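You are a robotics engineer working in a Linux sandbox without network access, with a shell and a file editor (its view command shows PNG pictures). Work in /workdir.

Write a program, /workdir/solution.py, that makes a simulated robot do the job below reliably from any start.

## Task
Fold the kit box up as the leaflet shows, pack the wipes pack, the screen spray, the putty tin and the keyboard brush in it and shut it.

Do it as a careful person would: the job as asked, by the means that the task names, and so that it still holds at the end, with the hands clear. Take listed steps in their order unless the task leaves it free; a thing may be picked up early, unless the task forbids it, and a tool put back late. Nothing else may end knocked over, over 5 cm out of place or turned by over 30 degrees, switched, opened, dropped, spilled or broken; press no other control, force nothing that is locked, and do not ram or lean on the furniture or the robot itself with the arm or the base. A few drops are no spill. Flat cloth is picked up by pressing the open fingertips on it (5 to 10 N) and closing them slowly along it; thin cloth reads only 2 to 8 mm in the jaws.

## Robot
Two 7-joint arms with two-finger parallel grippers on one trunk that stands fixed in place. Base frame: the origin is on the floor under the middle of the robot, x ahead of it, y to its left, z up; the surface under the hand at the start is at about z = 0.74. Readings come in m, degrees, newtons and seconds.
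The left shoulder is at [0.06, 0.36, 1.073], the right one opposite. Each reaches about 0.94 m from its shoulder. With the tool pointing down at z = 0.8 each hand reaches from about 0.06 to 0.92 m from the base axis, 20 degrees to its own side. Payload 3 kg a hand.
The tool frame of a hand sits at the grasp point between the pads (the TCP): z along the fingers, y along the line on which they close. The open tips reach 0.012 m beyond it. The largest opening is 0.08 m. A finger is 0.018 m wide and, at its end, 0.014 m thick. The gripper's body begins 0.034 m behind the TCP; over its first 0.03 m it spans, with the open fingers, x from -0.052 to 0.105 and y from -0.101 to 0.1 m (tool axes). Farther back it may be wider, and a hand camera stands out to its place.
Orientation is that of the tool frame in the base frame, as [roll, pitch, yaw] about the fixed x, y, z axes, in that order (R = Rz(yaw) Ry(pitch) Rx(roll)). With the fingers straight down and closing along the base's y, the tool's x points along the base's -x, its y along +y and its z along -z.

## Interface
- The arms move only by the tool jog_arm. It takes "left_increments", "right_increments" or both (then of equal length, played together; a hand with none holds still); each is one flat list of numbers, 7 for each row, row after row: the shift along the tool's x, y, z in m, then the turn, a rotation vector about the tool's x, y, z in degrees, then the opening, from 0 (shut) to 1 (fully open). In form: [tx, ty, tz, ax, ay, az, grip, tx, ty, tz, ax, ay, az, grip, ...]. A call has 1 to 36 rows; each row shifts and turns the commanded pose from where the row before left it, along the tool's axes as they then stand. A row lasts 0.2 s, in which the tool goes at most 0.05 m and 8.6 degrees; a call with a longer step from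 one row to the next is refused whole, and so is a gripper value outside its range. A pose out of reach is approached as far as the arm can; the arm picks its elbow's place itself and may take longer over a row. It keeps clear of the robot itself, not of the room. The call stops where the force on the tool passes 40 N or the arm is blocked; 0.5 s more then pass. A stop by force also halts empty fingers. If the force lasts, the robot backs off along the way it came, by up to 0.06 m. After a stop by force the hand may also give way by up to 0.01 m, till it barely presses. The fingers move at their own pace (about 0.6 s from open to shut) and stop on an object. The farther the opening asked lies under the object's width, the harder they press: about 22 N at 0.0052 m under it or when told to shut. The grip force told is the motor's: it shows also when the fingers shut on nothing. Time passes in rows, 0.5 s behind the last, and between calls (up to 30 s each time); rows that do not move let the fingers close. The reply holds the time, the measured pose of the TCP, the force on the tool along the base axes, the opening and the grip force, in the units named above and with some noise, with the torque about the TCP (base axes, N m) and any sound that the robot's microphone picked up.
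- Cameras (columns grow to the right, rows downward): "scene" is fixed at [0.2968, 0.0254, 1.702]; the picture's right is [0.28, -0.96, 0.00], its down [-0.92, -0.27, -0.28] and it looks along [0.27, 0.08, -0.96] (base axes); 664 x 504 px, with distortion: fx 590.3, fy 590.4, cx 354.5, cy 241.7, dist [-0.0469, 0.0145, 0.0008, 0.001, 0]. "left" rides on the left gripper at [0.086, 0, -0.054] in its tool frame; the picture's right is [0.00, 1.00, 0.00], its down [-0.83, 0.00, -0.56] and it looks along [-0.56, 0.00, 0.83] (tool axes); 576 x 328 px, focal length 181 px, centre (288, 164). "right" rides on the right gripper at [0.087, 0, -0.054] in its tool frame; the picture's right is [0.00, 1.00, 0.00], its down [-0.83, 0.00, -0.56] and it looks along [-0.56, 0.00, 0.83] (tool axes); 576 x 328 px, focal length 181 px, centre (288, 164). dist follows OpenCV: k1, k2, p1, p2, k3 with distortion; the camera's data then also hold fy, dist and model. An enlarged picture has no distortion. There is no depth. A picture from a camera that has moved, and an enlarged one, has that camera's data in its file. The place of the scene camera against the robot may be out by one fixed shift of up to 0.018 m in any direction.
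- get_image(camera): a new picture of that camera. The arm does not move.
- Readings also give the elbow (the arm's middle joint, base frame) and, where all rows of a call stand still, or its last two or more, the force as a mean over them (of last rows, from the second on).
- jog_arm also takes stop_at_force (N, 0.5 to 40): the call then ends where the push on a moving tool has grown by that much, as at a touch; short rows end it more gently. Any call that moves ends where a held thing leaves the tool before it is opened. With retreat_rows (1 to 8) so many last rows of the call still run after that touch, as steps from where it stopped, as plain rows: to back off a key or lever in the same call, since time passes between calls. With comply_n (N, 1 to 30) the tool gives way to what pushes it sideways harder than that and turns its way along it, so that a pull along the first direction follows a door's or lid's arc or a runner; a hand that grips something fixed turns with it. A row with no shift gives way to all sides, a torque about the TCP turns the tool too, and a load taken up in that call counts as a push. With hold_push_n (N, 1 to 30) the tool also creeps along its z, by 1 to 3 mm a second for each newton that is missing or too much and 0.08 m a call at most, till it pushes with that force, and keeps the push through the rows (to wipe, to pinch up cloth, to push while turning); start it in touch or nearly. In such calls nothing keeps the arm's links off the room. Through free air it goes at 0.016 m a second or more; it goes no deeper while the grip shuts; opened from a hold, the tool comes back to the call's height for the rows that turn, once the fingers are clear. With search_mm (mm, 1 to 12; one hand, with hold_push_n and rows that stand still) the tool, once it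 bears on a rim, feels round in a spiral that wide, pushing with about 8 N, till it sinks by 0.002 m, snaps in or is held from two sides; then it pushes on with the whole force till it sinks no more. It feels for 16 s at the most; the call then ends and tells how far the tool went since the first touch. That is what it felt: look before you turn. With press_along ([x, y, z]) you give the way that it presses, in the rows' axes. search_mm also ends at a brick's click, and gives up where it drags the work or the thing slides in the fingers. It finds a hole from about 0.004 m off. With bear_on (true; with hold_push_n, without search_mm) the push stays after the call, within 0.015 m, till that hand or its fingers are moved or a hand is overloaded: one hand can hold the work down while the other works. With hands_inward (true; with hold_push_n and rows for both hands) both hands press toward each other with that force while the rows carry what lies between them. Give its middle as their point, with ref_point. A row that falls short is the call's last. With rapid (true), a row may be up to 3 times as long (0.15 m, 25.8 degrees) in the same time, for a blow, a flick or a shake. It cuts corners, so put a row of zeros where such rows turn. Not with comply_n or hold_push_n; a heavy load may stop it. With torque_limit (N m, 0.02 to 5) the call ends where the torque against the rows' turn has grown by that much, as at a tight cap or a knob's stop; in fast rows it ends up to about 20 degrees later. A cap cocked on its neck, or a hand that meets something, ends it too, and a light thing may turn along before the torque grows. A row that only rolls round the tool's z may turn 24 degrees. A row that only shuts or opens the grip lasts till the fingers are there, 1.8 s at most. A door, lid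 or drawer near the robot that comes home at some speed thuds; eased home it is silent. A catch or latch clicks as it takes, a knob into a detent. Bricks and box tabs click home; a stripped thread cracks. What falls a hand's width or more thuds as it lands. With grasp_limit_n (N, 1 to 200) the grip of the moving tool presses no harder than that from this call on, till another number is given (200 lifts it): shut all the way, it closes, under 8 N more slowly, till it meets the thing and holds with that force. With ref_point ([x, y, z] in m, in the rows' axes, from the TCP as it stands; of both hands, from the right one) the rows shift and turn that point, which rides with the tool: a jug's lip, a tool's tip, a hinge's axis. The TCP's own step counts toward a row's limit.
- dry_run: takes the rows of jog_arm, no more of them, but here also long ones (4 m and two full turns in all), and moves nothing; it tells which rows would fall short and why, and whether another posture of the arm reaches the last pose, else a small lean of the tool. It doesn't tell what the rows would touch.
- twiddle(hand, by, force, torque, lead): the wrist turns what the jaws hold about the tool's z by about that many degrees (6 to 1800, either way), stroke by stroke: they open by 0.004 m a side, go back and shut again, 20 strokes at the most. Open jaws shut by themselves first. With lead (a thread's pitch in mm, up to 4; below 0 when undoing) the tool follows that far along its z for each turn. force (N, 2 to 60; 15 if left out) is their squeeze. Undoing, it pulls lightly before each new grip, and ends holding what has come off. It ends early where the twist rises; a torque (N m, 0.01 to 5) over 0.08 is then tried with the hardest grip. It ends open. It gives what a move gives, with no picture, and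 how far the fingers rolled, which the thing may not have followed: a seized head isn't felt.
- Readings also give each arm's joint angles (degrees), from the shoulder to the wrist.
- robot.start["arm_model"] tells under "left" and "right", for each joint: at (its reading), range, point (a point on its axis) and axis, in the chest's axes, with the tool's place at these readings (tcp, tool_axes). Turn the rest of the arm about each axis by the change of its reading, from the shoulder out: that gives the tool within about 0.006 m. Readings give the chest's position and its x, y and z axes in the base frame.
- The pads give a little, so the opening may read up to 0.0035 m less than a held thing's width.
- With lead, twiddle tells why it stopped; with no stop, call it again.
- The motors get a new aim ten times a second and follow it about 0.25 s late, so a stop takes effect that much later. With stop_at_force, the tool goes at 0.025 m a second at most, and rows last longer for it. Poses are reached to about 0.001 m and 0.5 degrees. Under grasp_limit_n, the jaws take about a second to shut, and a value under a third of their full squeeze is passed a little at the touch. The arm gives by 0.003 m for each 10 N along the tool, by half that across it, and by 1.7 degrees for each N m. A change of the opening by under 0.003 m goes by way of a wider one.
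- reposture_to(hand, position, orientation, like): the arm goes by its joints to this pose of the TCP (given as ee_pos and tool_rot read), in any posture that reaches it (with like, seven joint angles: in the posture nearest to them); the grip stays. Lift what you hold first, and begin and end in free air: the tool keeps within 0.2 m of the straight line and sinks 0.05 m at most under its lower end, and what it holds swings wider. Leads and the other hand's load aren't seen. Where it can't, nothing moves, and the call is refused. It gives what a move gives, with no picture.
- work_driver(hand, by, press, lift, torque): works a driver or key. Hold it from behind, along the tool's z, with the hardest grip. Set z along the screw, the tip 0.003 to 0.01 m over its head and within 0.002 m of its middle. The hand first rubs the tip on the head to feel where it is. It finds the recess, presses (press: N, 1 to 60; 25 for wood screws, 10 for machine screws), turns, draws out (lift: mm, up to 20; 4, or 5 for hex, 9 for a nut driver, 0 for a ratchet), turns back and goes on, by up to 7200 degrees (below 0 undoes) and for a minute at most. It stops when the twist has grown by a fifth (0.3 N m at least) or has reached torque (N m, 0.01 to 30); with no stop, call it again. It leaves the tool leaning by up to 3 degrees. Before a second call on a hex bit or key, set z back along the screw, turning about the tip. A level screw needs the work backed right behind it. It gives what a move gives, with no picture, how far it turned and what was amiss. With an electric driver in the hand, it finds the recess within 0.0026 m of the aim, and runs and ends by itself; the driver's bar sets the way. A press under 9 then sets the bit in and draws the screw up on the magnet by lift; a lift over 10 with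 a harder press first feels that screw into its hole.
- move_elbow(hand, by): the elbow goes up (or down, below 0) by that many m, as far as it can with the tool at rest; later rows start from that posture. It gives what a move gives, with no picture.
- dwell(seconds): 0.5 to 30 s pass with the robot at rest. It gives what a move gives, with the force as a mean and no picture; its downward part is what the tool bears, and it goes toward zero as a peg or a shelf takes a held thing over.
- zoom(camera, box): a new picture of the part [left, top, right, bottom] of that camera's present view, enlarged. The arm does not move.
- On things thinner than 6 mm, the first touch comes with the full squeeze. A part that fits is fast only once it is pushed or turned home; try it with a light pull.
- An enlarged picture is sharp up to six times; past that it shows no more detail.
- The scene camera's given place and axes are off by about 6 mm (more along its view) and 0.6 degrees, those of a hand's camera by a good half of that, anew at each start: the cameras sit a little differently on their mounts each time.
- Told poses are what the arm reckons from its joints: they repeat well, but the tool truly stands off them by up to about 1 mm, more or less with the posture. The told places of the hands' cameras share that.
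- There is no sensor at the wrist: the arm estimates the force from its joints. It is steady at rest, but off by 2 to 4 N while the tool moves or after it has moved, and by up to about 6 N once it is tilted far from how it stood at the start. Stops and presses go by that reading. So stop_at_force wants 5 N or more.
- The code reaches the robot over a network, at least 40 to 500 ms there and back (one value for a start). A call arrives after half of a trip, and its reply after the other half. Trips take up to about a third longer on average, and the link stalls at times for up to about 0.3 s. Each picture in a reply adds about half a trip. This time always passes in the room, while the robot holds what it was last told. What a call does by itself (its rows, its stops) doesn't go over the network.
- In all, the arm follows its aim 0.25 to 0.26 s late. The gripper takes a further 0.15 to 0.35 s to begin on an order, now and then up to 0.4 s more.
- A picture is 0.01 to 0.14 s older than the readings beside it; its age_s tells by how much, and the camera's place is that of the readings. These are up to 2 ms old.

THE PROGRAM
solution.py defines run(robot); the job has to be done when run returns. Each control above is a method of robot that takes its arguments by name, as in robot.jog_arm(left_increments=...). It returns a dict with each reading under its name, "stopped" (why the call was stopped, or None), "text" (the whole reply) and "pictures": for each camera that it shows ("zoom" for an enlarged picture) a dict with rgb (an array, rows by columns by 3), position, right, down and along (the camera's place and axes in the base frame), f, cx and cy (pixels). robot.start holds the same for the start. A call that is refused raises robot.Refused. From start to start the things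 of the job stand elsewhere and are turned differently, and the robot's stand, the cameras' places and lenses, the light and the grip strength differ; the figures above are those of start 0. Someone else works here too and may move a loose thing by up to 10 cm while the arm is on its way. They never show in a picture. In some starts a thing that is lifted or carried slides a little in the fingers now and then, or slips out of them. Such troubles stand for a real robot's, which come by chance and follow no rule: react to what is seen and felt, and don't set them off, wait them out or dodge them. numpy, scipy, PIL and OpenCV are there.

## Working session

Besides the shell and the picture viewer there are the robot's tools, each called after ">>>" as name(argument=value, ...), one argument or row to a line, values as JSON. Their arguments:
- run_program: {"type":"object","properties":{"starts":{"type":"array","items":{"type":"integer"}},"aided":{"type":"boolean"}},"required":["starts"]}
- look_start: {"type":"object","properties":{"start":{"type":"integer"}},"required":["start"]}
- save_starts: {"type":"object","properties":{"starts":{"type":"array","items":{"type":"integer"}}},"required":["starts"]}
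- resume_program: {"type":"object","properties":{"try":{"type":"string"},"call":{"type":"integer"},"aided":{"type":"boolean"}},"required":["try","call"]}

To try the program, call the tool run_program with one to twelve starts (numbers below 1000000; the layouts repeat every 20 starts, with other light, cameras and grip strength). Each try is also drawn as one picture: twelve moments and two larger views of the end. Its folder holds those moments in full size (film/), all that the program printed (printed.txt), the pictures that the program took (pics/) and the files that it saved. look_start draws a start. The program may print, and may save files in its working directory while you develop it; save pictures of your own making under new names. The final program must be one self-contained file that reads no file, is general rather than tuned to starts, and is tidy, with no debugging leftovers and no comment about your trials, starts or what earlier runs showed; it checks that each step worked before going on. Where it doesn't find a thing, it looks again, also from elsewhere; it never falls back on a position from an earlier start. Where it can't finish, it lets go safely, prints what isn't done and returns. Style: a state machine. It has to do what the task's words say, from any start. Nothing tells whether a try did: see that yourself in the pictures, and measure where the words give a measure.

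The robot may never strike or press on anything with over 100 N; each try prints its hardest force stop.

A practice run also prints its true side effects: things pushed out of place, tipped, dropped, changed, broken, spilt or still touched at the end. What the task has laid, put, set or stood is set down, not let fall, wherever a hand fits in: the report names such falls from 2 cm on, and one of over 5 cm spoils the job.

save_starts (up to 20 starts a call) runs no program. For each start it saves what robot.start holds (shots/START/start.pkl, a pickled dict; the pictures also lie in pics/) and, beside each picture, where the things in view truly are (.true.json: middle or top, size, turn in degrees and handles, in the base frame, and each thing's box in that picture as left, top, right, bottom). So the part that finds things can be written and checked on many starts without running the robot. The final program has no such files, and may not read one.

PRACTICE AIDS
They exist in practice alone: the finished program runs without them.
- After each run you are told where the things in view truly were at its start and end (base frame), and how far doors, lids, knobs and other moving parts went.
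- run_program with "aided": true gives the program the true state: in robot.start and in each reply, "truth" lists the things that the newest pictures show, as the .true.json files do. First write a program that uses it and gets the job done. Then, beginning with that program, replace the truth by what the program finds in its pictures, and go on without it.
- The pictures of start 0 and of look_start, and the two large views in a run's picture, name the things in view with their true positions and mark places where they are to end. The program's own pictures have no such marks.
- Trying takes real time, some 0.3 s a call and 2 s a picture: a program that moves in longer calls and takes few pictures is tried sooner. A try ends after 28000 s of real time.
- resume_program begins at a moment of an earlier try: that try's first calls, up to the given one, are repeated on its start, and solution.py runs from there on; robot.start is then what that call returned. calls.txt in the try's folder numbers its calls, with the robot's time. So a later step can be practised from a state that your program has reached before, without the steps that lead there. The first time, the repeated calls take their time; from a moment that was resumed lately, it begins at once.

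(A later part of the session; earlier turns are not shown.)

```bash
cd /workdir && sed -n 740,1030p src/e_job.py; cat dev/rec.py
```

```text
                if fold >= 90 - tilt:
                    c, s = cs(fold)
                    x, z = edge_of(0, reach - 8, fold)
                    return finger(x - squeeze * s, z + squeeze * c)
                low = max(lowest, z - 8)
                return finger(x - (z - low) * math.tan(math.radians(tilt)) - squeeze, low)

            start, rest = min(self.box.folds[name], 80), 0.55 * top
            beside = behind(start - 2, -10)
            arms.move({lid: [finger(reach + 10, 60), beside._replace(p=beside.p + 8 * Z)]}, step=25)
            arms.move({lid: [beside]}, step=3)
            arms.move({lid: [behind(a, 5 if a < 80 else 3.5) for a in (start - 2, *range(25, top, 15), top) if a >= start - 2]},
                      step=8, rest=15 if name == 'flap' else 4)
            arms.move({lid: [behind(a, -5) for a in np.linspace(top - 20, rest - 30, 4)] + [finger(reach - 5, 62)]}, step=15)
            self.box = self.box.changed({name: rest})

        for s, side in SIDES.items():
            if self.box.folds[f'{side} wing'] < CREASED[f'{side} wing']:
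                crease(f'{side} wing', 170 if s > 0 else 100, 38.2, 5, 5, lambda out, z: self.at(
                    (s * (WING_X + out), 255, z), lean(s * X, 5) @ lean(Y, 22) @ TOWARD_LID, FULL_OPENING, vec(0, s * 40, 12)))
        if self.box.folds['flap'] < CREASED['flap']:
            crease('flap', 170, FLAP_LEN, 15, 5.5,
                   lambda out, z: self.at((0, FLAP_Y + out, z), lean(Y, 15) @ TOWARD_LID, 40, TOE))
        arms.move({front: [self.by(front, 0, 0, 20)]}, step=20)
        arms.move({front: [self.raised(front, 100)], lid: [self.raised(lid, 110)]}, step=20)
        self.look(dict.fromkeys(LID_FLAPS, range(0, 110, 4)))
        if any(self.box.folds[name] < least for name, least in CREASED.items()):
            raise Trouble('a wing or the flap did not stay up')
        return 'raise_back_wall'

    def raise_back_wall(self):
        """Tips the tray onto its back, which creases the back wall and leaves the lid off the table."""
        front, lid, arms = self.front_hand, self.lid_hand, self.arms
        home = self.pinch_front_wall(lambda: self.at((0, 260, 130), TOWARD_LID))
        arms.move({lid: [self.parked(lid)._replace(p=self.box.world((60, 560, 260)))]})
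        poses = [self.tipped(home, (0, BACK_Y, 1.5), -X, a) for a in range(0, 91, 10)]
        poses = [pose for pose in poses if np.linalg.norm(pose.p + pose.R @ WRIST - arms.chains[front].shoulder) < 745]
        self.carry_tray(poses[1:], rest=15)
        self.carry_tray(poses[-2:0:-1])
        arms.lower(front, home, 12)
        self.release()
        self.seat_rim()
        self.expect(back=35)
        arms.move(self.watching())
        self.look({'back': range(0, 60, 3)})
        if self.box.folds['back'] < 17:
            raise Trouble('the back wall did not stay up')
        return 'pick_thing'

    def plan_grasp(self, name):
        """The best grasp of a thing where it was last seen, with a hand that reaches it if either does."""
        spot = self.spots[name]
        reach = {hand: self.reach(hand, spot.p) for hand in HANDS}
        hands = sorted((hand for hand in HANDS if reach[hand] < max(720, min(reach.values()) + 1)), key=reach.get)
        return choose_grasp(name, spot, hands, self.relief(name))

    def relief(self, name):
        """The box and all things but this one."""
        return Relief(self.box.solids() + [bulk(other, spot) for other, spot in self.spots.items() if other != name])

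    def reach(self, hand, point):
        return np.linalg.norm((point - self.arms.chains[hand].shoulder)[:2])

    def pick_thing(self):
        """Takes up the next thing, looking at it from close by until it is seen to lie still."""
        arms = self.arms
        name = min((name for name in THINGS if name not in self.packed), key=lambda name: self.plan_grasp(name).tight)
        self.find_things([name])
        for _ in range(6):
            spot, (hand, pose, shift, tight) = self.spots[name], self.plan_grasp(name)
            if self.reach(hand, spot.p) > ARM_REACH:
                self.draw_nearer(hand, name)
                continue
            if tight and self.cleared.count(name) < 2 and not self.in_tray(spot.p):
                self.cleared.append(name)
                return 'clear_way'
            hover = pose._replace(p=pose.p + 55 * Z)
            if np.linalg.norm(arms.aim[hand].p - hover.p) < 6 and abs(to_rotvec(arms.aim[hand].R.T @ pose.R)[2]) < 20:
                break
            self.fly(hand, hover)
            loose = [other for other, there in self.spots.items() if not self.in_tray(there.p)]
            if name in loose and name not in self.note_things([self.view(hand)], loose):
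                self.find_things([name])
        else:
            raise Trouble(f'the {name} does not lie still')
        arms.settle(hand)
        arms.move({hand: [hover, pose._replace(p=pose.p + 20 * Z)]}, step=20)
        if arms.lower(hand, pose) > 4:
            raise Trouble(f'a finger landed on something beside the {name}')
        width = shape(name, spot.on_edge).size[1]
        self.load = Load(hand, Pose(pose.p + shift, pose.R, 0), width + 6)
        arms.move({hand: [arms.shifted(hand, shift, width + 7)]}, step=6, rest=1)
        arms.grip(hand, 0)
        if abs(arms.opening(hand) - THINGS[name].size[2] + 1.5) < 4:
            self.topple(hand, name)
            raise Trouble(f'the {name} stood on edge')
        arms.carrying, self.facing[name] = True, 0 * X
        arms.move({hand: [self.raised(hand, 25)]}, step=10, rest=1)
        if abs(arms.opening(hand) - width + 2) > 6:
            raise Trouble(f'the {name} is not in the fingers')
        lying = pose.R.T @ spot.R
        squared = rot(Z, -wrap(math.degrees(math.atan2(lying[1, 0], lying[0, 0])), 180)) @ lying
        self.held = (name, Spot(pose.R.T @ (spot.p - pose.p - shift) * (1, 0, 1), squared))
        return 'pack_thing'

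    def topple(self, hand, name):
        """Lays a thing that stands on edge between the fingers flat, toward the side with more room."""
        arms, (_, width, thickness) = self.arms, THINGS[name].size
        across, relief = arms.aim[hand].R[:, 1] * width, self.relief(name)
        way = min(across, -across, key=lambda way: relief.crowding(bulk(name, self.spots[name]) + 0.8 * way))
        self.load = None
        arms.grip(hand, thickness + 11)
        top = arms.shifted(hand, (width - 8 - GRIP_HEIGHT) * Z)
        arms.move({hand: [top, top._replace(p=top.p + 0.85 * way)]}, step=5, stop_at_force=10)

    def clear_way(self):
        """Draws the box away from a thing that lies too close to it to be grasped."""
        self.overlook()
        self.move_box(FOR_PICKING)
        self.arms.move({self.front_hand: [self.at((0, RIM_Y, 100), ALONG)]})
        self.seat_rim()
        return 'check_packing'

    def draw_nearer(self, hand, name):
        """Sets the leaning fingertips on a thing that lies too far to be grasped and slides it closer."""
        arms, spot = self.arms, self.spots[name]
        kind = shape(name, spot.on_edge)
        top = spot.p + spot.R @ vec(*kind.body.mean(0)[:2], kind.size[2])
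        way = (arms.chains[hand].shoulder - top) * (1, 1, 0)
        excess = np.linalg.norm(way) - ARM_REACH
        R = lean(unit(way), min(25.0, 3 + excess / 3.5)) @ ALONG
        self.fly(hand, Pose(top - R @ TIP + 25 * Z, R, 0))
        arms.move({hand: [arms.shifted(hand, -20 * Z)]}, step=10, rest=1)
        if arms.press(hand, 6):
            arms.move({hand: [arms.shifted(hand, (excess + 30) * unit(way))]}, step=8, rest=1)
        arms.move({hand: [self.raised(hand, 90)]}, step=20)
        arms.move({hand: [Pose(arms.aim[hand].p + 90 * unit(way), ALONG, FULL_OPENING)]})
        self.find_things([name])

    def fly(self, hand, goal):
        """Takes a hand to a goal, over the lid unless it is near already; the other hand makes way."""
        arms, other = self.arms, HANDS[hand == 'left']
        if np.linalg.norm(arms.aim[other].p - self.parked(other).p) > 5:
            arms.move({other: [self.raised(other, self.over_lid()), self.parked(other)]})
        if np.linalg.norm(arms.aim[hand].p - goal.p) > 35 or abs(to_rotvec(arms.aim[hand].R.T @ goal.R)[2]) > 30:
            arms.move({hand: [self.raised(hand, self.over_lid()), goal._replace(p=vec(*goal.p[:2], TABLE + self.over_lid() + 12))]})
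            arms.spread(hand)
        arms.move({hand: [goal]}, step=30)

    def slot(self, name):
        """A thing's place in the tray, evened out between a wing and the neighbour in its row."""
        (x, y), low, high = THINGS[name].slot, -WING_ROOM, WING_ROOM
        for other in self.packed:
            if THINGS[other].slot[1] * y > 0:
                xs = self.box.local(bulk(other, self.spots[other]))[:, 0]
                return ((low + xs.min()) / 2 if x < 0 else (xs.max() + high) / 2), y
        return x, y

    def way_to_slot(self, hand, name, grip):
        """The path to over a thing's slot that keeps clearest of the lid: straight, round it or over it."""
        lifted, hover = self.raised(hand, OVER_WALLS), self.at((*THINGS[name].slot, OVER_WALLS), ALONG)
        x, y, _ = self.box.local(lifted.p)
        paths = [[lifted, hover]]
        for out in (150, 175, 200):
            paths.append([lifted, lifted._replace(p=lifted.p + max(0, out - x) * self.box.axes @ X),
                          self.at((out, min(y, 60), OVER_WALLS), ALONG), hover])
        paths.append([self.raised(hand, self.over_lid()), self.at((*THINGS[name].slot, self.over_lid()), ALONG), hover])
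        relief, points = Relief(self.box.solids()), np.concatenate([*underside(50), bulk(name, grip)])
        farthest = max(ARM_REACH - 15, self.reach(hand, lifted.p))

        def crowding(path):
            poses = self.arms.plan_rows({hand: path}, 10, 8)[hand]
            return sum(max(0, relief.crowding(pose.p + points @ pose.R.T) - 4)
                       + 5 * max(0, self.reach(hand, pose.p) - farthest) for pose in poses)

        return min(paths, key=crowding)

    def pack_thing(self):
        """Carries the thing round the lid, sees how it sits in the fingers and sets it down in its slot."""
        arms, hand, (name, grip) = self.arms, self.load.hand, self.held
        kind, self.load = THINGS[name], self.load._replace(lift=self.over_lid())
        arms.move({hand: self.way_to_slot(hand, name, grip)}, step=25, rest=1)
        arms.settle(hand)
        tool, view = arms.pose(hand), self.view(hand)
        guess = Spot(tool.p + tool.R @ grip.p, tool.R @ grip.R)
        hull, _ = patch(view, kind, OVER_WALLS, lambda point: np.linalg.norm(point - tool.p) < 60)
        if hull is None or abs(arms.opening(hand) - kind.size[1] + 2) > 6:
            raise Trouble(f'the {name} has left the fingers')
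        spot = fit_thing(view, kind, hull, guess, vec(6, 0, 2, 0, 0, 0), UP_AND_DOWN).spot
        corners = self.box.local(bulk(name, spot))
        shift = vec(*self.slot(name), CARD) - (*corners.mean(0)[:2], corners[:, 2].min())
        goal = Pose(tool.p + self.box.axes @ shift, self.at(Z, ALONG).R)
        arms.move({hand: [goal._replace(p=vec(*goal.p[:2], tool.p[2]))]})
        if arms.lower(hand, goal._replace(p=goal.p - Z), 8) > 9:
            raise Trouble(f'the {name} met something on its way down')
        self.release()
        self.packed.append(name)
        self.facing[name] = 3 * spot.R[:, 0]
        return 'check_packing'

    def check_packing(self):
        """Looks into the tray; what does not lie flat in it, clear of the wings and the flap, is packed again."""
        self.overlook()
        views = [self.view(hand) for hand in HANDS]
        self.look(views=views)
        seen = self.note_things(views)
        for name in self.packed:
            corners = self.box.local(bulk(name, self.spots[name]))
            off = abs(corners.mean(0)[:2] - THINGS[name].slot)
            if name not in seen or abs(corners[:, 0]).max() > WING_ROOM + 1.5 or (off > (9, 20)).any():
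                self.packed.remove(name)
                raise Trouble(f'the {name} does not lie in its place')
        return 'pick_thing' if len(self.packed) < len(THINGS) else 'turn_to_shut'

    def turn_to_shut(self):
        """Draws the packed box out to where the lid hand has room behind the lid."""
        self.arms.move(self.watching(180))
        self.move_box(FOR_SHUTTING)
        return 'tuck_wing'

    def behind_lid(self, back, fold, reach, x, tilt, depth=28.0):
        """One fingertip on the lid's outer face, the other at x beside the near wing, depth mm past the lid."""
        y, z = outside(BACK_LEN, back, back + fold, reach, -depth)
        roll = math.degrees(math.asin((depth + CARD / 2) / FULL_OPENING))
        R = rot((0, *cs(back + fold)), roll) @ lean(Y, tilt) @ TOWARD_LID
        return self.at((x, BACK_Y + y, z), R, FULL_OPENING, TOE - FULL_OPENING / 2 * Y)

    def on_lid(self, fold):
        return self.behind_lid(90, fold, 100, -85, 15, -CARD / 2)

    def tuck_wing(self):
        """One finger lifts the lid from behind and the other keeps the near wing in as it comes down."""
        lid, arms, behind = self.lid_hand, self.arms, self.behind_lid
        low, wing = min(self.box.folds['back'], 45) - 5, min(self.box.folds['near wing'], 60) - 4
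        self.hold_front_wall(lambda: self.at((0, 320, 230), TOWARD_LID, FULL_OPENING), 27)
        arms.move({lid: [behind(low, 0, 190, -118, 42), behind(low, 0, 147, -118, 42)]})
        arms.spread(lid)
        self.expect(back=45, lid=18)
        arms.move({lid: [behind(*a) for a in (
            (44, 1, 147, -118, 42), (58, 2, 145, -118, 45), (72, 4, 140, -118, 50), (85, 6, 135, -118, 56),
            (87, 6, 100, -118, 56), (90, 15, 100, -118, 60), (90, 30, 100, -118, 60, 29 * cs(wing)[1]))]}, step=25)
        try:
            arc = [(-WING_X - 29 * cs(a)[0] + extra, 29 * cs(a)[1])
                   for a, extra in zip(np.linspace(wing, 90, 5), np.linspace(-2, 4.5, 5))]
            arms.move({lid: [behind(90, 30, 100, x, 60, depth) for x, depth in arc]}, step=6, rest=1)
            arms.move({lid: [behind(90, fold, 100, -70, 90 - fold) for fold in (45, 55, 65)]}, step=10, stop_at_force=12)
        except Trouble:
            arms.move({lid: [self.by(lid, -50, 0, 0)]}, step=10)
            raise
        self.expect(back=90, lid=65, near_wing=90)
        arms.move({lid: [behind(90, 65, 100, -85, 25, depth) for depth in (15, -CARD / 2)]}, step=10)
        return 'shut_lid'

    def reach_lid(self):
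        """Brings both hands back to a lid that has stayed half shut."""
        front, lid = self.front_hand, self.lid_hand
        self.approach(lambda: {front: [self.tucking(-130, 120)], lid: [self.on_lid(30)]})
        self.arms.move({front: [self.tucking(-100, 64)], lid: [self.on_lid(fold) for fold in (45, 55, 65)]}, step=10)
        return 'shut_lid'

    def tucking(self, y, z):
        return self.at((0, y, z), LEANING_OUT, FULL_OPENING, TOE)

    def shut_lid(self):
        """Presses the lid down while the other hand steers the flap in behind the front wall."""
        front, lid, arms = self.front_hand, self.lid_hand, self.arms
        arms.move({front: [self.tucking(-68, 64)]}, step=4, rest=1)
        arms.move({lid: [self.on_lid(fold) for fold in (70, 75, 80)]}, step=5, stop_at_force=18)
        arms.move({front: [self.tucking(-95, 70), self.tucking(-130, 120)]}, step=15)
        arms.move({lid: [self.on_lid(85), self.on_lid(90)]}, step=5, stop_at_force=18)
        self.expect(lid=90)
        arms.move({lid: [self.by(lid, 0, 0, -2)]}, step=2, rest=20)
        arms.move({lid: [self.by(lid, 0, 0, 12)]}, step=4)
        arms.move({lid: [self.raised(lid, 110), *self.watching()[lid]]})
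        self.seat_rim()
        return 'check_lid'

    def check_lid(self):
        """Sees that the lid has stayed down, with both wings inside."""
        self.arms.move({hand: [self.raised(hand, 120)] + path for hand, path in self.watching().items()})
        self.look({'lid': range(30, 93, 3), 'back': range(30, 93, 3), **dict.fromkeys(WINGS, range(0, 100, 15))})
        if min(self.box.folds[name] for name in ['back', 'lid'] + WINGS) < 80:
            raise Trouble('the lid is not shut')
        return 'done'


def run(robot):
    Job(robot).run()


# ======================================================================= practice-only recorder
import pickle, os, copy
np.set_printoptions(precision=1, suppress=True, linewidth=200)
TN = {'kit box front wall': 'front', 'kit box wall top': 'rim', 'kit box inner wall': 'inner', 'kit box back wall': 'back', 'kit box lid': 'lid', 'kit box lid flap': 'flap'}
def short(n): return ''.join(w[0] for w in n.split()) if ' ' in n else n[:2]
def seg_gap(a, b):
    t = np.linspace(0, 1, 12)[:, None]; A = a[0] + t * (a[1] - a[0]); B = b[0] + t * (b[1] - b[0])
    return np.linalg.norm(A[:, None] - B[None], axis=2).min() - a[2] - b[2]
PN = 'upper fore strut j6 wrist flange bar cam block fA fB'.split()
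def gap_of(parts):
    n = len(parts) // 2
    t = np.linspace(0, 1, 12)[:, None]; P = np.array([a + t * (b - a) for a, b, r in parts]); r = np.array([p[2] for p in parts])
    D = np.linalg.norm(P[:n, None, :, None] - P[None, n:, None], axis=-1).min((2, 3)) - r[:n, None] - r[n:]
    i, j = np.unravel_index(D.argmin(), D.shape)
    return D[i, j], PN[i], PN[j]
class Rec:
    def __init__(s, robot):
        s.r = robot; s.start = robot.start; s.Refused = robot.Refused; s.truth = []; s.n = 0; s.job = None; s.calls = []; s.gap = (999,); s.verbose = False; s.fmax = 0
    def __getattr__(s, name):
        def f(**kw):
            r = getattr(s.r, name)(**kw); s.n += 1
            if r.get('truth'): s.truth = r['truth']
            s.calls.append((name, kw, {k: v for k, v in r.items() if k != 'pictures'}))
            if 'left_ee_pos' in r and s.job:
                s.job.arms.reading = r; s.gap = min(s.gap, gap_of(s.job.arms.parts()))
                s.fmax = max(s.fmax, *[np.linalg.norm(r[h + '_ft_force']) for h in HANDS])
            ex = [l[:170] for l in r['text'].split('\n') if any(k in l for k in ('heard', 'out of reach', 'stopped in', 'left the'))]
            if ex: say('   !', s.n, ex)
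            if s.verbose and name == 'jog_arm': s.job.log('     .')
            return r
        return f
LINES = []
def say(*a): LINES.append(' '.join(map(str, a)))
def plain(o):
    if isinstance(o, tuple) and hasattr(o, '_fields'): return ('NT', type(o).__name__, [plain(v) for v in o])
    if isinstance(o, dict): return {k: plain(v) for k, v in o.items()}
    if isinstance(o, (list, tuple)): return type(o)(plain(v) for v in o)
    return o
def rich(o):
    if isinstance(o, tuple) and len(o) == 3 and isinstance(o[0], str) and o[0] == 'NT': return globals()[o[1]](*[rich(v) for v in o[2]])
    if isinstance(o, dict): return {k: rich(v) for k, v in o.items()}
    if isinstance(o, (list, tuple)): return type(o)(rich(v) for v in o)
    return o
class DevJob(Job):
    def __init__(s, robot):
        rec = Rec(robot); super().__init__(rec); rec.job = s; s.looks = []; s.snaps = {}; s.views = []; s.trail = []
    def true_state(s):
        out = {}
        for t in s.robot.truth:
            n = t['name']
            if n == 'kit box': out['pose'] = (np.array(t['centre']) * 1000, t['yaw'], t['tilt'])
            elif 'now' in t:
                if n in TN: out[TN[n]] = t['now']
                else:
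                    w = n.split()[2:]; far = (w[0] == 'right') == (s.box.hand > 0)
                    out[('far ' if far else 'near ') + ' '.join(w[1:]).replace('side', 'wall').replace('lid wing', 'wing')] = t['now']
        return out
    def log(s, tag):
        a = s.arms; out = f"{tag} #{s.robot.n} t={a.reading['t']:.0f}"
        if s.box is None: return say(out)
        for h, k in ((s.front_hand, 'F'), (s.lid_hand, 'D')):
            out += f" {k}{np.round(s.box.local(a.pose(h).p))}{np.round(np.array(a.reading[h + '_ft_force']) @ s.box.axes)}w{a.opening(h):.0f}"
        out = out.replace('. ', ' ').replace('.]', ']').replace('  ', ' ').replace('  ', ' ').replace('[ ', '[')
        T = s.true_state(); p = T.pop('pose', None)
        say(out, ' '.join(f'{short(n)}={v:.0f}' for n, v in sorted(T.items()) if abs(v) > 0.6), f'box{s.box.local(p[0])} tilt{p[2]}' if p else '')
    def view(s, camera):
        v = super().view(camera); x = (camera, {k: w for k, w in vars(v).items() if k in ('told', 'focal', 'centre', 'dist')}, np.uint8(np.clip(v.raw, 0, 255)), v.free > 0.5, s.true_state() if s.box else None)
        s.seen = getattr(s, 'seen', []) + [x]; s.views.append((s.robot.n, x, s.robot.truth))
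        return v
    def note_things(s, views, *a):
        seen = super().note_things(views, *a); T = {t['name']: t for t in s.robot.truth}
        say(f'  things #{s.robot.n}', *[f"{short(n)}{s.box.local(s.spots[n].p)[:2].round()}" + (f"e{(s.spots[n].p[:2] - np.array(T[n]['centre'][:2]) * 1000).round()}" if n in T else '') for n in seen]); return seen
    def look(s, *a, **k):
        before = s.box; s.seen = s.seen[-len(k['views']):] if 'views' in k else []
        try: return super().look(*a, **k)
        finally:
            T = {}
            for x in s.seen: T.update(x[4])
            p = T.pop('pose', None)
            s.looks.append(dict(n=s.robot.n, before=vars(before), after=vars(s.box), args=(a, {}), seen=s.seen, cams={n: vars(c).copy() for n, c in s.cameras.items()}))
            say(f"  look #{s.robot.n} sh{LAST[0].share:.2f}/{LAST[0].count} at {s.box.x:.0f},{s.box.y:.0f},{s.box.yaw:.0f}", f"err{-s.box.local(p[0])[:2]} {wrap(s.box.yaw - p[1], 180):.1f}" if p else '',
                  ' '.join(f"{short(n)}={v:.0f}" + (f"/{T[n]:.0f}" if n in T else '') for n, v in s.box.folds.items() if (abs(v) > 0.6 or abs(T.get(n, 0)) > 2) and not (v == 90 and abs(T.get(n, 90) - 90) < 3)))
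    def snap(s, state):
        key = state if state not in s.snaps else f'{state}@{s.robot.n}'
        s.snaps[key] = dict(n=s.robot.n, box=s.box and dict(vars(s.box)), cameras={n: dict(vars(c)) for n, c in s.cameras.items()}, aim={h: tuple(p) for h, p in s.arms.aim.items()},
                            carrying=s.arms.carrying, clicks=s.arms.clicks, extra=plain({k: v for k, v in vars(s).items() if k in KEEP}))
    def step(s, state):
        if state == s.stop or s.fails >= s.tries: return 'done'
        s.snap(state); s.robot.gap = (999,); s.robot.fmax = 0; n0 = s.robot.n; mark = ''
        try: return getattr(s, state)()
        except Trouble as t:
            say('TROUBLE', state, t); s.log('   at'); s.fails += 1; mark = '!'
            if s.fails >= s.tries: return 'done'
            raise
        finally:
            g = s.robot.gap; sw = [round(s.arms.chains[h].elbow_circle(s.arms.chains[h].forward(s.arms.angles(h))[1])[0]) for h in HANDS]
            say(f"== {state} #{n0}-{s.robot.n} t={s.arms.reading['t']:.0f} gap {g[0]:.0f}{g[1:]} fmax {s.robot.fmax:.0f} sw{sw}")
            s.trail.append(short(state.replace('_', ' ')) + f'{n0}' + mark + (f'(gap{g[0]:.0f})' if g[0] < 20 else '') + (f'(f{s.robot.fmax:.0f})' if s.robot.fmax > 38 else ''))
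    def save(s):
        pickle.dump(dict(snaps=s.snaps, calls=s.robot.calls, looks=s.looks, views=s.views, start={k: v for k, v in s.robot.start.items() if k != 'pictures'}), open('rec.pkl', 'wb'))
        open('log.txt', 'w').write('\n'.join(LINES) + '\n')
    def restore(s, folder, state):
        v = pickle.load(open(f'/workdir/runs/{folder}/rec.pkl', 'rb'))['snaps'][state]; b = v['box']
        s.box = Box(b['x'], b['y'], b['yaw'], b['hand'], b['folds']); s.robot.n = v['n']
        for n, c in v['cameras'].items(): vars(s.cameras[n]).update(c)
        s.arms.aim = {h: Pose(*p) for h, p in v['aim'].items()}; vars(s).update(rich(v['extra'])); s.arms.carrying = v.get('carrying', False); s.arms.clicks = v.get('clicks', 0)
KEEP = ('front_hand', 'lid_hand', 'table', 'spots', 'packed', 'holding', 'farthest', 'load', 'held', 'facing', 'cleared', 'troubled')
LAST = [None]; _fit = fit_box
def fit_box(*a, **k):
    LAST[0] = _fit(*a, **k); return LAST[0]
def practice(robot, resume=None, state='survey', stop=None, tries=1, verbose=False, cls=None, loud=False, then=None):
    if resume and 'arm_model' not in robot.start:
        robot.start['arm_model'] = pickle.load(open(f'/workdir/runs/{resume}/rec.pkl', 'rb'))['start']['arm_model']
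    job = (cls or DevJob)(robot); job.robot.verbose = verbose; job.stop = stop; job.tries = tries; job.fails = 0
    if resume: job.restore(resume, state)
    try: job.run(then or state.split('@')[0])
    finally:
        job.snap('end'); job.save()
        print('\n'.join(l for l in LINES if loud or l.startswith('TROUBLE'))); print(' '.join(job.trail))
    return job
```

```bash
cd /workdir && cat src/a_base.py src/c_arms.py
```

```text
"""Folds the kit box, packs the wipes, spray, putty and brush into it and shuts it.

Lengths are in mm and angles in degrees. In the box frame the origin lies on the table under the
middle of the base, y runs toward the lid, x away from the robot and z up.
"""
import contextlib
import math
import re
from collections import Counter, namedtuple

import cv2
import numpy as np
from scipy.optimize import least_squares
from scipy.spatial.transform import Rotation

HANDS = ('left', 'right')
TABLE = 740.0
X, Y, Z = np.eye(3)


class Trouble(Exception):
    """A step did not turn out as it should."""


# ---------------------------------------------------------------------------------- geometry

def vec(*values):
    return np.array(values, float)


def unit(v):
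    return np.asarray(v, float) / np.linalg.norm(v)


def cs(angle):
    return math.cos(math.radians(angle)), math.sin(math.radians(angle))


def wrap(angle, period=360.0):
    return (angle + period / 2) % period - period / 2


def rot(axis, angle):
    x, y, z = unit(axis)
    c, s = cs(angle)
    cross = np.array([[0, -z, y], [z, 0, -x], [-y, x, 0]])
    return np.eye(3) + s * cross + (1 - c) * cross @ cross


def from_rotvec(v):
    return Rotation.from_rotvec(v, degrees=True).as_matrix()


def to_rotvec(R):
    return Rotation.from_matrix(R).as_rotvec(degrees=True)


def upright(heading):
    """Tool axes with the fingers straight down and the camera toward the heading."""
    return rot(Z, heading) @ np.diag([1.0, -1.0, -1.0])


# ------------------------------------------------------------------------------- the blank

CARD = 3.0
SIDE_X, SIDE_LEN, EAR_Y = 78.8, 49.5, 80.7
FRONT_Y, FRONT_LEN, ROLL_LEN = -84.0, 49.2, 102.0
BACK_Y, BACK_LEN, LID_LEN = 84.0, 49.0, 158.0
WING_X, WING_LEN = 74.5, 40.0
FLAP_Y, FLAP_LEN = 291.0, 40.0
SIDES = {1: 'far', -1: 'near'}

Panel = namedtuple('Panel', 'parent crease outward outline')


def blank_panels():
    """The panels of the flat blank, parents first."""
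    def panel(parent, crease, outward, outline):
        return Panel(parent, vec(*crease, CARD / 2), vec(*outward, 0), np.array(outline, float))

    def both_halves(half):
        return half + [(-x, y) for x, y in reversed(half)]

    panels = {
        'base': panel(None, (0, 0), (0, 1), both_halves([(SIDE_X, FRONT_Y), (SIDE_X, BACK_Y)])),
        'front': panel('base', (0, FRONT_Y), (0, -1), both_halves([(80, FRONT_Y), (80, -133.2)])),
        'rim': panel('front', (0, -133.2), (0, -1), both_halves([(77, -133.2), (77, -139.9)])),
        'inner': panel('rim', (0, -139.9), (0, -1), both_halves([(76.5, -139.9), (73, -187)])),
        'back': panel('base', (0, BACK_Y), (0, 1), both_halves([(78, BACK_Y), (78, 133)])),
        'lid': panel('back', (0, 133), (0, 1), both_halves([(WING_X, 133), (WING_X, FLAP_Y)])),
        'flap': panel('lid', (0, FLAP_Y), (0, 1), both_halves([(69.5, FLAP_Y), (58, 331)])),
    }
    for s, side in SIDES.items():
        def half(points):
            return [(s * x, y) for x, y in points]

        wall = f'{side} wall'
        panels[wall] = panel('base', (s * SIDE_X, 0), (s, 0), half(
            [(SIDE_X, -EAR_Y), (128.3, -EAR_Y), (128.3, EAR_Y), (SIDE_X, EAR_Y)]))
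        panels[f'{side} front ear'] = panel(wall, (0, -EAR_Y), (0, -1), half(
            [(81.5, -EAR_Y), (126.4, -EAR_Y), (126.4, -120), (116.5, -140), (81.5, -140)]))
        panels[f'{side} back ear'] = panel(wall, (0, EAR_Y), (0, 1), half(
            [(81.5, EAR_Y), (126.2, EAR_Y), (126.2, 116.5), (116, 136.5), (81.5, 136.5)]))
        panels[f'{side} wing'] = panel('lid', (s * WING_X, 0), (s, 0), half(
            [(WING_X, 139.3), (90.5, 147.5), (100, 158), (108, 171), (114.7, 186), (114.7, 269.5), (WING_X, 284.5)]))
        panels[f'{side} tab'] = panel('inner', (0, -187), (0, -1), half(
            [(26, -187), (60, -187), (58, -190), (28, -190)]))
    return panels


PANELS = blank_panels()


class Box:
    """Where the box is believed to be and how far each crease is folded."""

    def __init__(self, x, y, yaw, hand=1, folds=None):
        self.x, self.y, self.yaw, self.hand = x, y, yaw, hand
        self.folds = dict(folds or dict.fromkeys(PANELS, 0.0))
        self.origin = vec(x, y, TABLE)
        self.axes = rot(Z, yaw) @ np.diag([1.0, hand, 1.0])

    def value(self, name):
        return self.folds[name] if name in PANELS else getattr(self, name)

    def changed(self, values):
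        place = [values.get(name, getattr(self, name)) for name in ('x', 'y', 'yaw')]
        return Box(*place, self.hand, {name: values.get(name, a) for name, a in self.folds.items()})

    def world(self, point):
        return self.origin + np.asarray(point, float) @ self.axes.T

    def local(self, point):
        return (np.asarray(point, float) - self.origin) @ self.axes

    def placements(self):
        """For each panel the turn and shift that take it from the flat blank into the room."""
        placed = {'base': (self.axes, self.origin)}
        for name, panel in PANELS.items():
            if panel.parent:
                R, p = placed[panel.parent]
                fold = rot((panel.outward[1], -panel.outward[0], 0), self.folds[name])
                placed[name] = (R @ fold, p + R @ (panel.crease - fold @ panel.crease))
        return placed

    def solids(self, names=PANELS):
        """The corners of each panel in the room."""
        placed = self.placements()
        return [SLABS[name] @ placed[name][0].T + placed[name][1] for name in names]


def prism(outline, height):
    return np.array([(x, y, z) for z in (0, height) for x, y in outline], float)


def rim_samples(outline, spacing=5.0):
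    """Points along an outline, each with the direction of its edge."""
    points, directions = [], []
    for a, b in zip(outline, np.roll(outline, -1, axis=0)):
        count = int(np.linalg.norm(b - a) / spacing)
        for i in range(count):
            points.append(vec(*(a + (b - a) * (i + 0.5) / count), 0))
            directions.append(vec(*unit(b - a), 0))
    return np.array(points), np.array(directions)


SLABS = {name: prism(panel.outline, CARD) for name, panel in PANELS.items()}
RIMS = {name: rim_samples(panel.outline) for name, panel in PANELS.items()}


# -------------------------------------------------------------------------------------- arms

Pose = namedtuple('Pose', 'p R opening', defaults=(None, None, None))
TIP = vec(0, 0, 12)
FINGER_WIDTH, FINGER_THICKNESS, FULL_OPENING = 17.2, 14.3, 80.0
ELBOW_OUT = 50.0
ROWS = 36


class Chain:
    """The kinematics of one arm."""

    def __init__(self, hand, start):
        model = start['arm_model'][hand]
        self.side = 1 if hand == 'left' else -1
        self.chest = (np.array(start['chest axes']).T, np.array(start['chest position']) * 1000)
        self.joints = list(zip(np.array(model['axis']), np.array(model['point']) * 1000, model['at']))
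        self.tool = (np.array(model['tcp']) * 1000, np.array(model['tool_axes']).T)
        self.limits = np.array(model['range']).T
        self.shoulder = self.forward(model['at'])[1][0]

    def forward(self, angles):
        """The tool's pose, and a point on and the direction of each joint's axis."""
        R, p = self.chest
        points, axes = [], []
        for (axis, point, reading), angle in zip(self.joints, angles):
            points.append(R @ point + p)
            axes.append(R @ axis)
            turn = rot(axis, angle - reading)
            R, p = R @ turn, p + R @ (point - turn @ point)
        return Pose(R @ self.tool[0] + p, R @ self.tool[1]), points, axes

    def elbow_circle(self, points):
        """How far the elbow is swung outward from its highest place, and the rise of its circle."""
        line = unit(points[4] - points[0])
        up = unit(Z - line * line[2])
        high, out = (points[3] - points[0]) @ up, (points[3] - points[0]) @ np.cross(up, line) * self.side
        return math.degrees(math.atan2(out, high)), math.hypot(out, high) * up[2]

    def off_the_trunk(self, pose):
        """The pose, moved out if the arm would have to fold up against the trunk for it."""
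        outward = (pose.p - self.shoulder) * (1, 1, 0)
        return pose._replace(p=pose.p + unit(outward) * max(0, 375 - np.linalg.norm(outward)))

    def solve(self, pose):
        """Joint angles for a pose with the elbow swung out."""
        def misses(angles):
            tool, points, _ = self.forward(angles)
            return np.r_[tool.p - pose.p, 2 * to_rotvec(pose.R.T @ tool.R),
                         0.2 * (self.elbow_circle(points)[0] - ELBOW_OUT)]

        heading = wrap(math.degrees(math.atan2(-pose.R[1, 0], -pose.R[0, 0])) * self.side + 90) - 90
        low, high = self.limits[0] + 4, self.limits[1] - 4
        low[1] = 8
        guess = np.clip([-40, ELBOW_OUT, 75, 130, -ELBOW_OUT, 50, 5 + ELBOW_OUT + heading], low + 1, high - 1)
        return least_squares(misses, guess, bounds=(low, high), max_nfev=40).x

    def parts(self, angles, tool, opening):
        """Capsules (two ends and a radius) that enclose the arm and its hand."""
        _, points, axes = self.forward(angles)
        shoulder, elbow, wrist = points[0], points[3], points[4]
        back, across = axes[4] * np.sign(axes[4] @ (elbow - wrist)), -axes[5]
        hand = [((0, 0, -240), (0, 0, -120), 46), ((0, 75, -64), (0, -75, -64), 31),
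                ((88, 0, -56), (50, 0, -80), 19), ((-41, 0, -50), (-41, 0, -80), 16)]
        hand += [((0, s * (opening / 2 + 7), 2), (0, s * (opening / 2 + 18), -32), 13) for s in (1, -1)]
        return [(shoulder, elbow, 75), (wrist + 360 * back, wrist + 240 * back, 60),
                (wrist + 200 * back + 75 * across, wrist + 90 * across, 35),
                (wrist - 20 * across, wrist + 80 * across, 50), (wrist, tool.p - 207 * tool.R[:, 2], 48)
                ] + [(tool.p + tool.R @ a, tool.p + tool.R @ b, radius) for a, b, radius in hand]


class Arms:
    """Moves the arms through way points given in the base frame."""

    def __init__(self, robot):
        self.robot = robot
        self.reading = robot.start
        self.chains = {hand: Chain(hand, robot.start) for hand in HANDS}
        self.aim = {hand: self.pose(hand) for hand in HANDS}
        self.clicks = 0
        self.carrying = False

    def call(self, control, **arguments):
        try:
            reply = getattr(self.robot, control)(**arguments)
        except self.robot.Refused as refusal:
            raise Trouble(f'{control} was refused: {refusal}') from refusal
        if 'left_ee_pos' in reply:
            self.reading = reply
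        self.clicks += sum(line.count('click') for line in reply['text'].splitlines() if 'heard' in line)
        return reply

    def pose(self, hand):
        R = Rotation.from_euler('xyz', self.reading[f'{hand}_tool_rot'], degrees=True).as_matrix()
        return Pose(np.array(self.reading[f'{hand}_ee_pos']) * 1000, R, min(self.opening(hand), FULL_OPENING))

    def opening(self, hand):
        return self.reading[f'{hand}_width'] * 1000

    def force(self, hand):
        return np.array(self.reading[f'{hand}_ft_force'])

    def angles(self, hand):
        return self.reading[f'{hand}_joint angles']

    def parts(self):
        return [part for hand in HANDS
                for part in self.chains[hand].parts(self.angles(hand), self.pose(hand), self.opening(hand))]

    def take_aim(self, hand):
        """Takes the measured pose as the one that further steps start from."""
        self.aim[hand] = self.pose(hand)._replace(opening=self.aim[hand].opening)

    def settle(self, hand):
        """Corrects the aim of a free hand for the drift that many relative steps add up to."""
        self.aim[hand] = self.aim[hand]._replace(p=self.pose(hand).p)

    def shifted(self, hand, shift, opening=None):
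        return Pose(self.aim[hand].p + shift, None, opening)

    def plan_rows(self, paths, step, turn):
        """Cuts the paths into the same number of short steps for each hand."""
        rows = {hand: [self.aim[hand]] for hand in paths}
        for i in range(max(map(len, paths.values()))):
            legs = {}
            for hand, path in paths.items():
                now = rows[hand][-1]
                goal = Pose(*(old if new is None else new for old, new in zip(now, path[min(i, len(path) - 1)])))
                legs[hand] = (now, goal.p - now.p, to_rotvec(now.R.T @ goal.R), goal.opening)
            count = max(math.ceil(max(np.linalg.norm(shift) / step, np.linalg.norm(spin) / turn, 1) - 1e-6)
                        for _, shift, spin, _ in legs.values())
            for hand, (now, shift, spin, opening) in legs.items():
                rows[hand] += [Pose(now.p + shift * k / count, now.R @ from_rotvec(spin * k / count), opening)
                               for k in range(1, count + 1)]
        return rows

    def move(self, paths, step=40.0, turn=8.0, rest=0, **options):
        """Plays the hands' paths together; a row goes at most step mm and turn degrees."""
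        rows = {hand: poses + poses[-1:] * rest for hand, poses in self.plan_rows(paths, step, turn).items()}
        while len(next(iter(rows.values()))) > 1:
            increments = {
                f'{hand}_increments': [
                    float(value) for a, b in zip(poses, poses[1:ROWS + 1])
                    for value in (*(a.R.T @ (b.p - a.p) / 1000), *to_rotvec(a.R.T @ b.R), b.opening / FULL_OPENING)]
                for hand, poses in rows.items()}
            reply = self.call('jog_arm', **increments, **options)
            self.aim.update({hand: poses[:ROWS + 1][-1] for hand, poses in rows.items()})
            if not reply['stopped'] and 'out of reach' not in reply['text']:
                rows = {hand: poses[ROWS:] for hand, poses in rows.items()}
                continue
            for hand in paths:
                self.take_aim(hand)
            if 'left the tool' not in (reply['stopped'] or '') or self.carrying:
                raise Trouble(f"a move ended early: {reply['stopped'] or 'out of reach'}")
            row = int(re.search(r'stopped in row (\d+)', reply['text']).group(1))
            rows = self.plan_rows({hand: poses[row:] for hand, poses in rows.items()}, step, turn)

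    def lower(self, hand, pose, force=7):
        """Goes down to a pose, or until the hand meets something; tells how far over the pose it ended."""
        try:
            self.move({hand: [pose]}, step=4, stop_at_force=force)
        except Trouble:
            self.take_aim(hand)
        return self.aim[hand].p[2] - pose.p[2]

    def grip(self, hand, opening):
        self.move({hand: [Pose(opening=opening)]}, rest=1)

    def swing(self, hand, pose):
        """Goes by the joints to a pose in free air, arriving with the elbow swung out."""
        angles = self.chains[hand].solve(pose)
        reply = self.call('reposture_to', hand=hand, position=(pose.p / 1000).tolist(), like=angles.tolist(),
                          orientation=Rotation.from_matrix(pose.R).as_euler('xyz', degrees=True).tolist())
        self.take_aim(hand)
        if reply['stopped']:
            raise Trouble(f"a swing ended early: {reply['stopped']}")

    def spread(self, *hands):
        """Swings the elbows of free hands out again, which keeps the two wrists apart."""
        for hand in hands or HANDS:
            self.settle(hand)
            chain, pose = self.chains[hand], self.aim[hand]
            swivel, rise = chain.elbow_circle(chain.forward(self.angles(hand))[1])
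            if 4 < swivel < 0.8 * ELBOW_OUT:
                self.call('move_elbow', hand=hand, by=rise * (cs(ELBOW_OUT)[0] - cs(swivel)[0]) / 1000)
            elif swivel <= 4:
                high = pose._replace(p=vec(*pose.p[:2], max(pose.p[2], TABLE + 200)))
                with contextlib.suppress(Trouble):
                    self.move({hand: [high]})
                self.swing(hand, chain.off_the_trunk(high))
                self.move({hand: [pose._replace(p=vec(*self.aim[hand].p[:2], pose.p[2] + 60)), pose]})

    def press(self, hand, force, travel=8.0, direction=-Z, give=0.3):
        """Goes on in a direction until the hand bears with this force; tells whether it met something."""
        idle, first = self.force(hand), self.aim[hand].p
        for _ in range(12):
            borne = (idle - self.force(hand)) @ direction
            if abs(borne - force) < max(1.5, 0.12 * force):
                return True
            if borne < 2 and (self.aim[hand].p - first) @ direction > travel:
                return False
            advance = min(6.0, give * (force - borne) + (1.0 if borne < 2 else 0))
            self.move({hand: [self.shifted(hand, advance * direction)]}, step=2, rest=1)
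        return (idle - self.force(hand)) @ direction > force / 2
```

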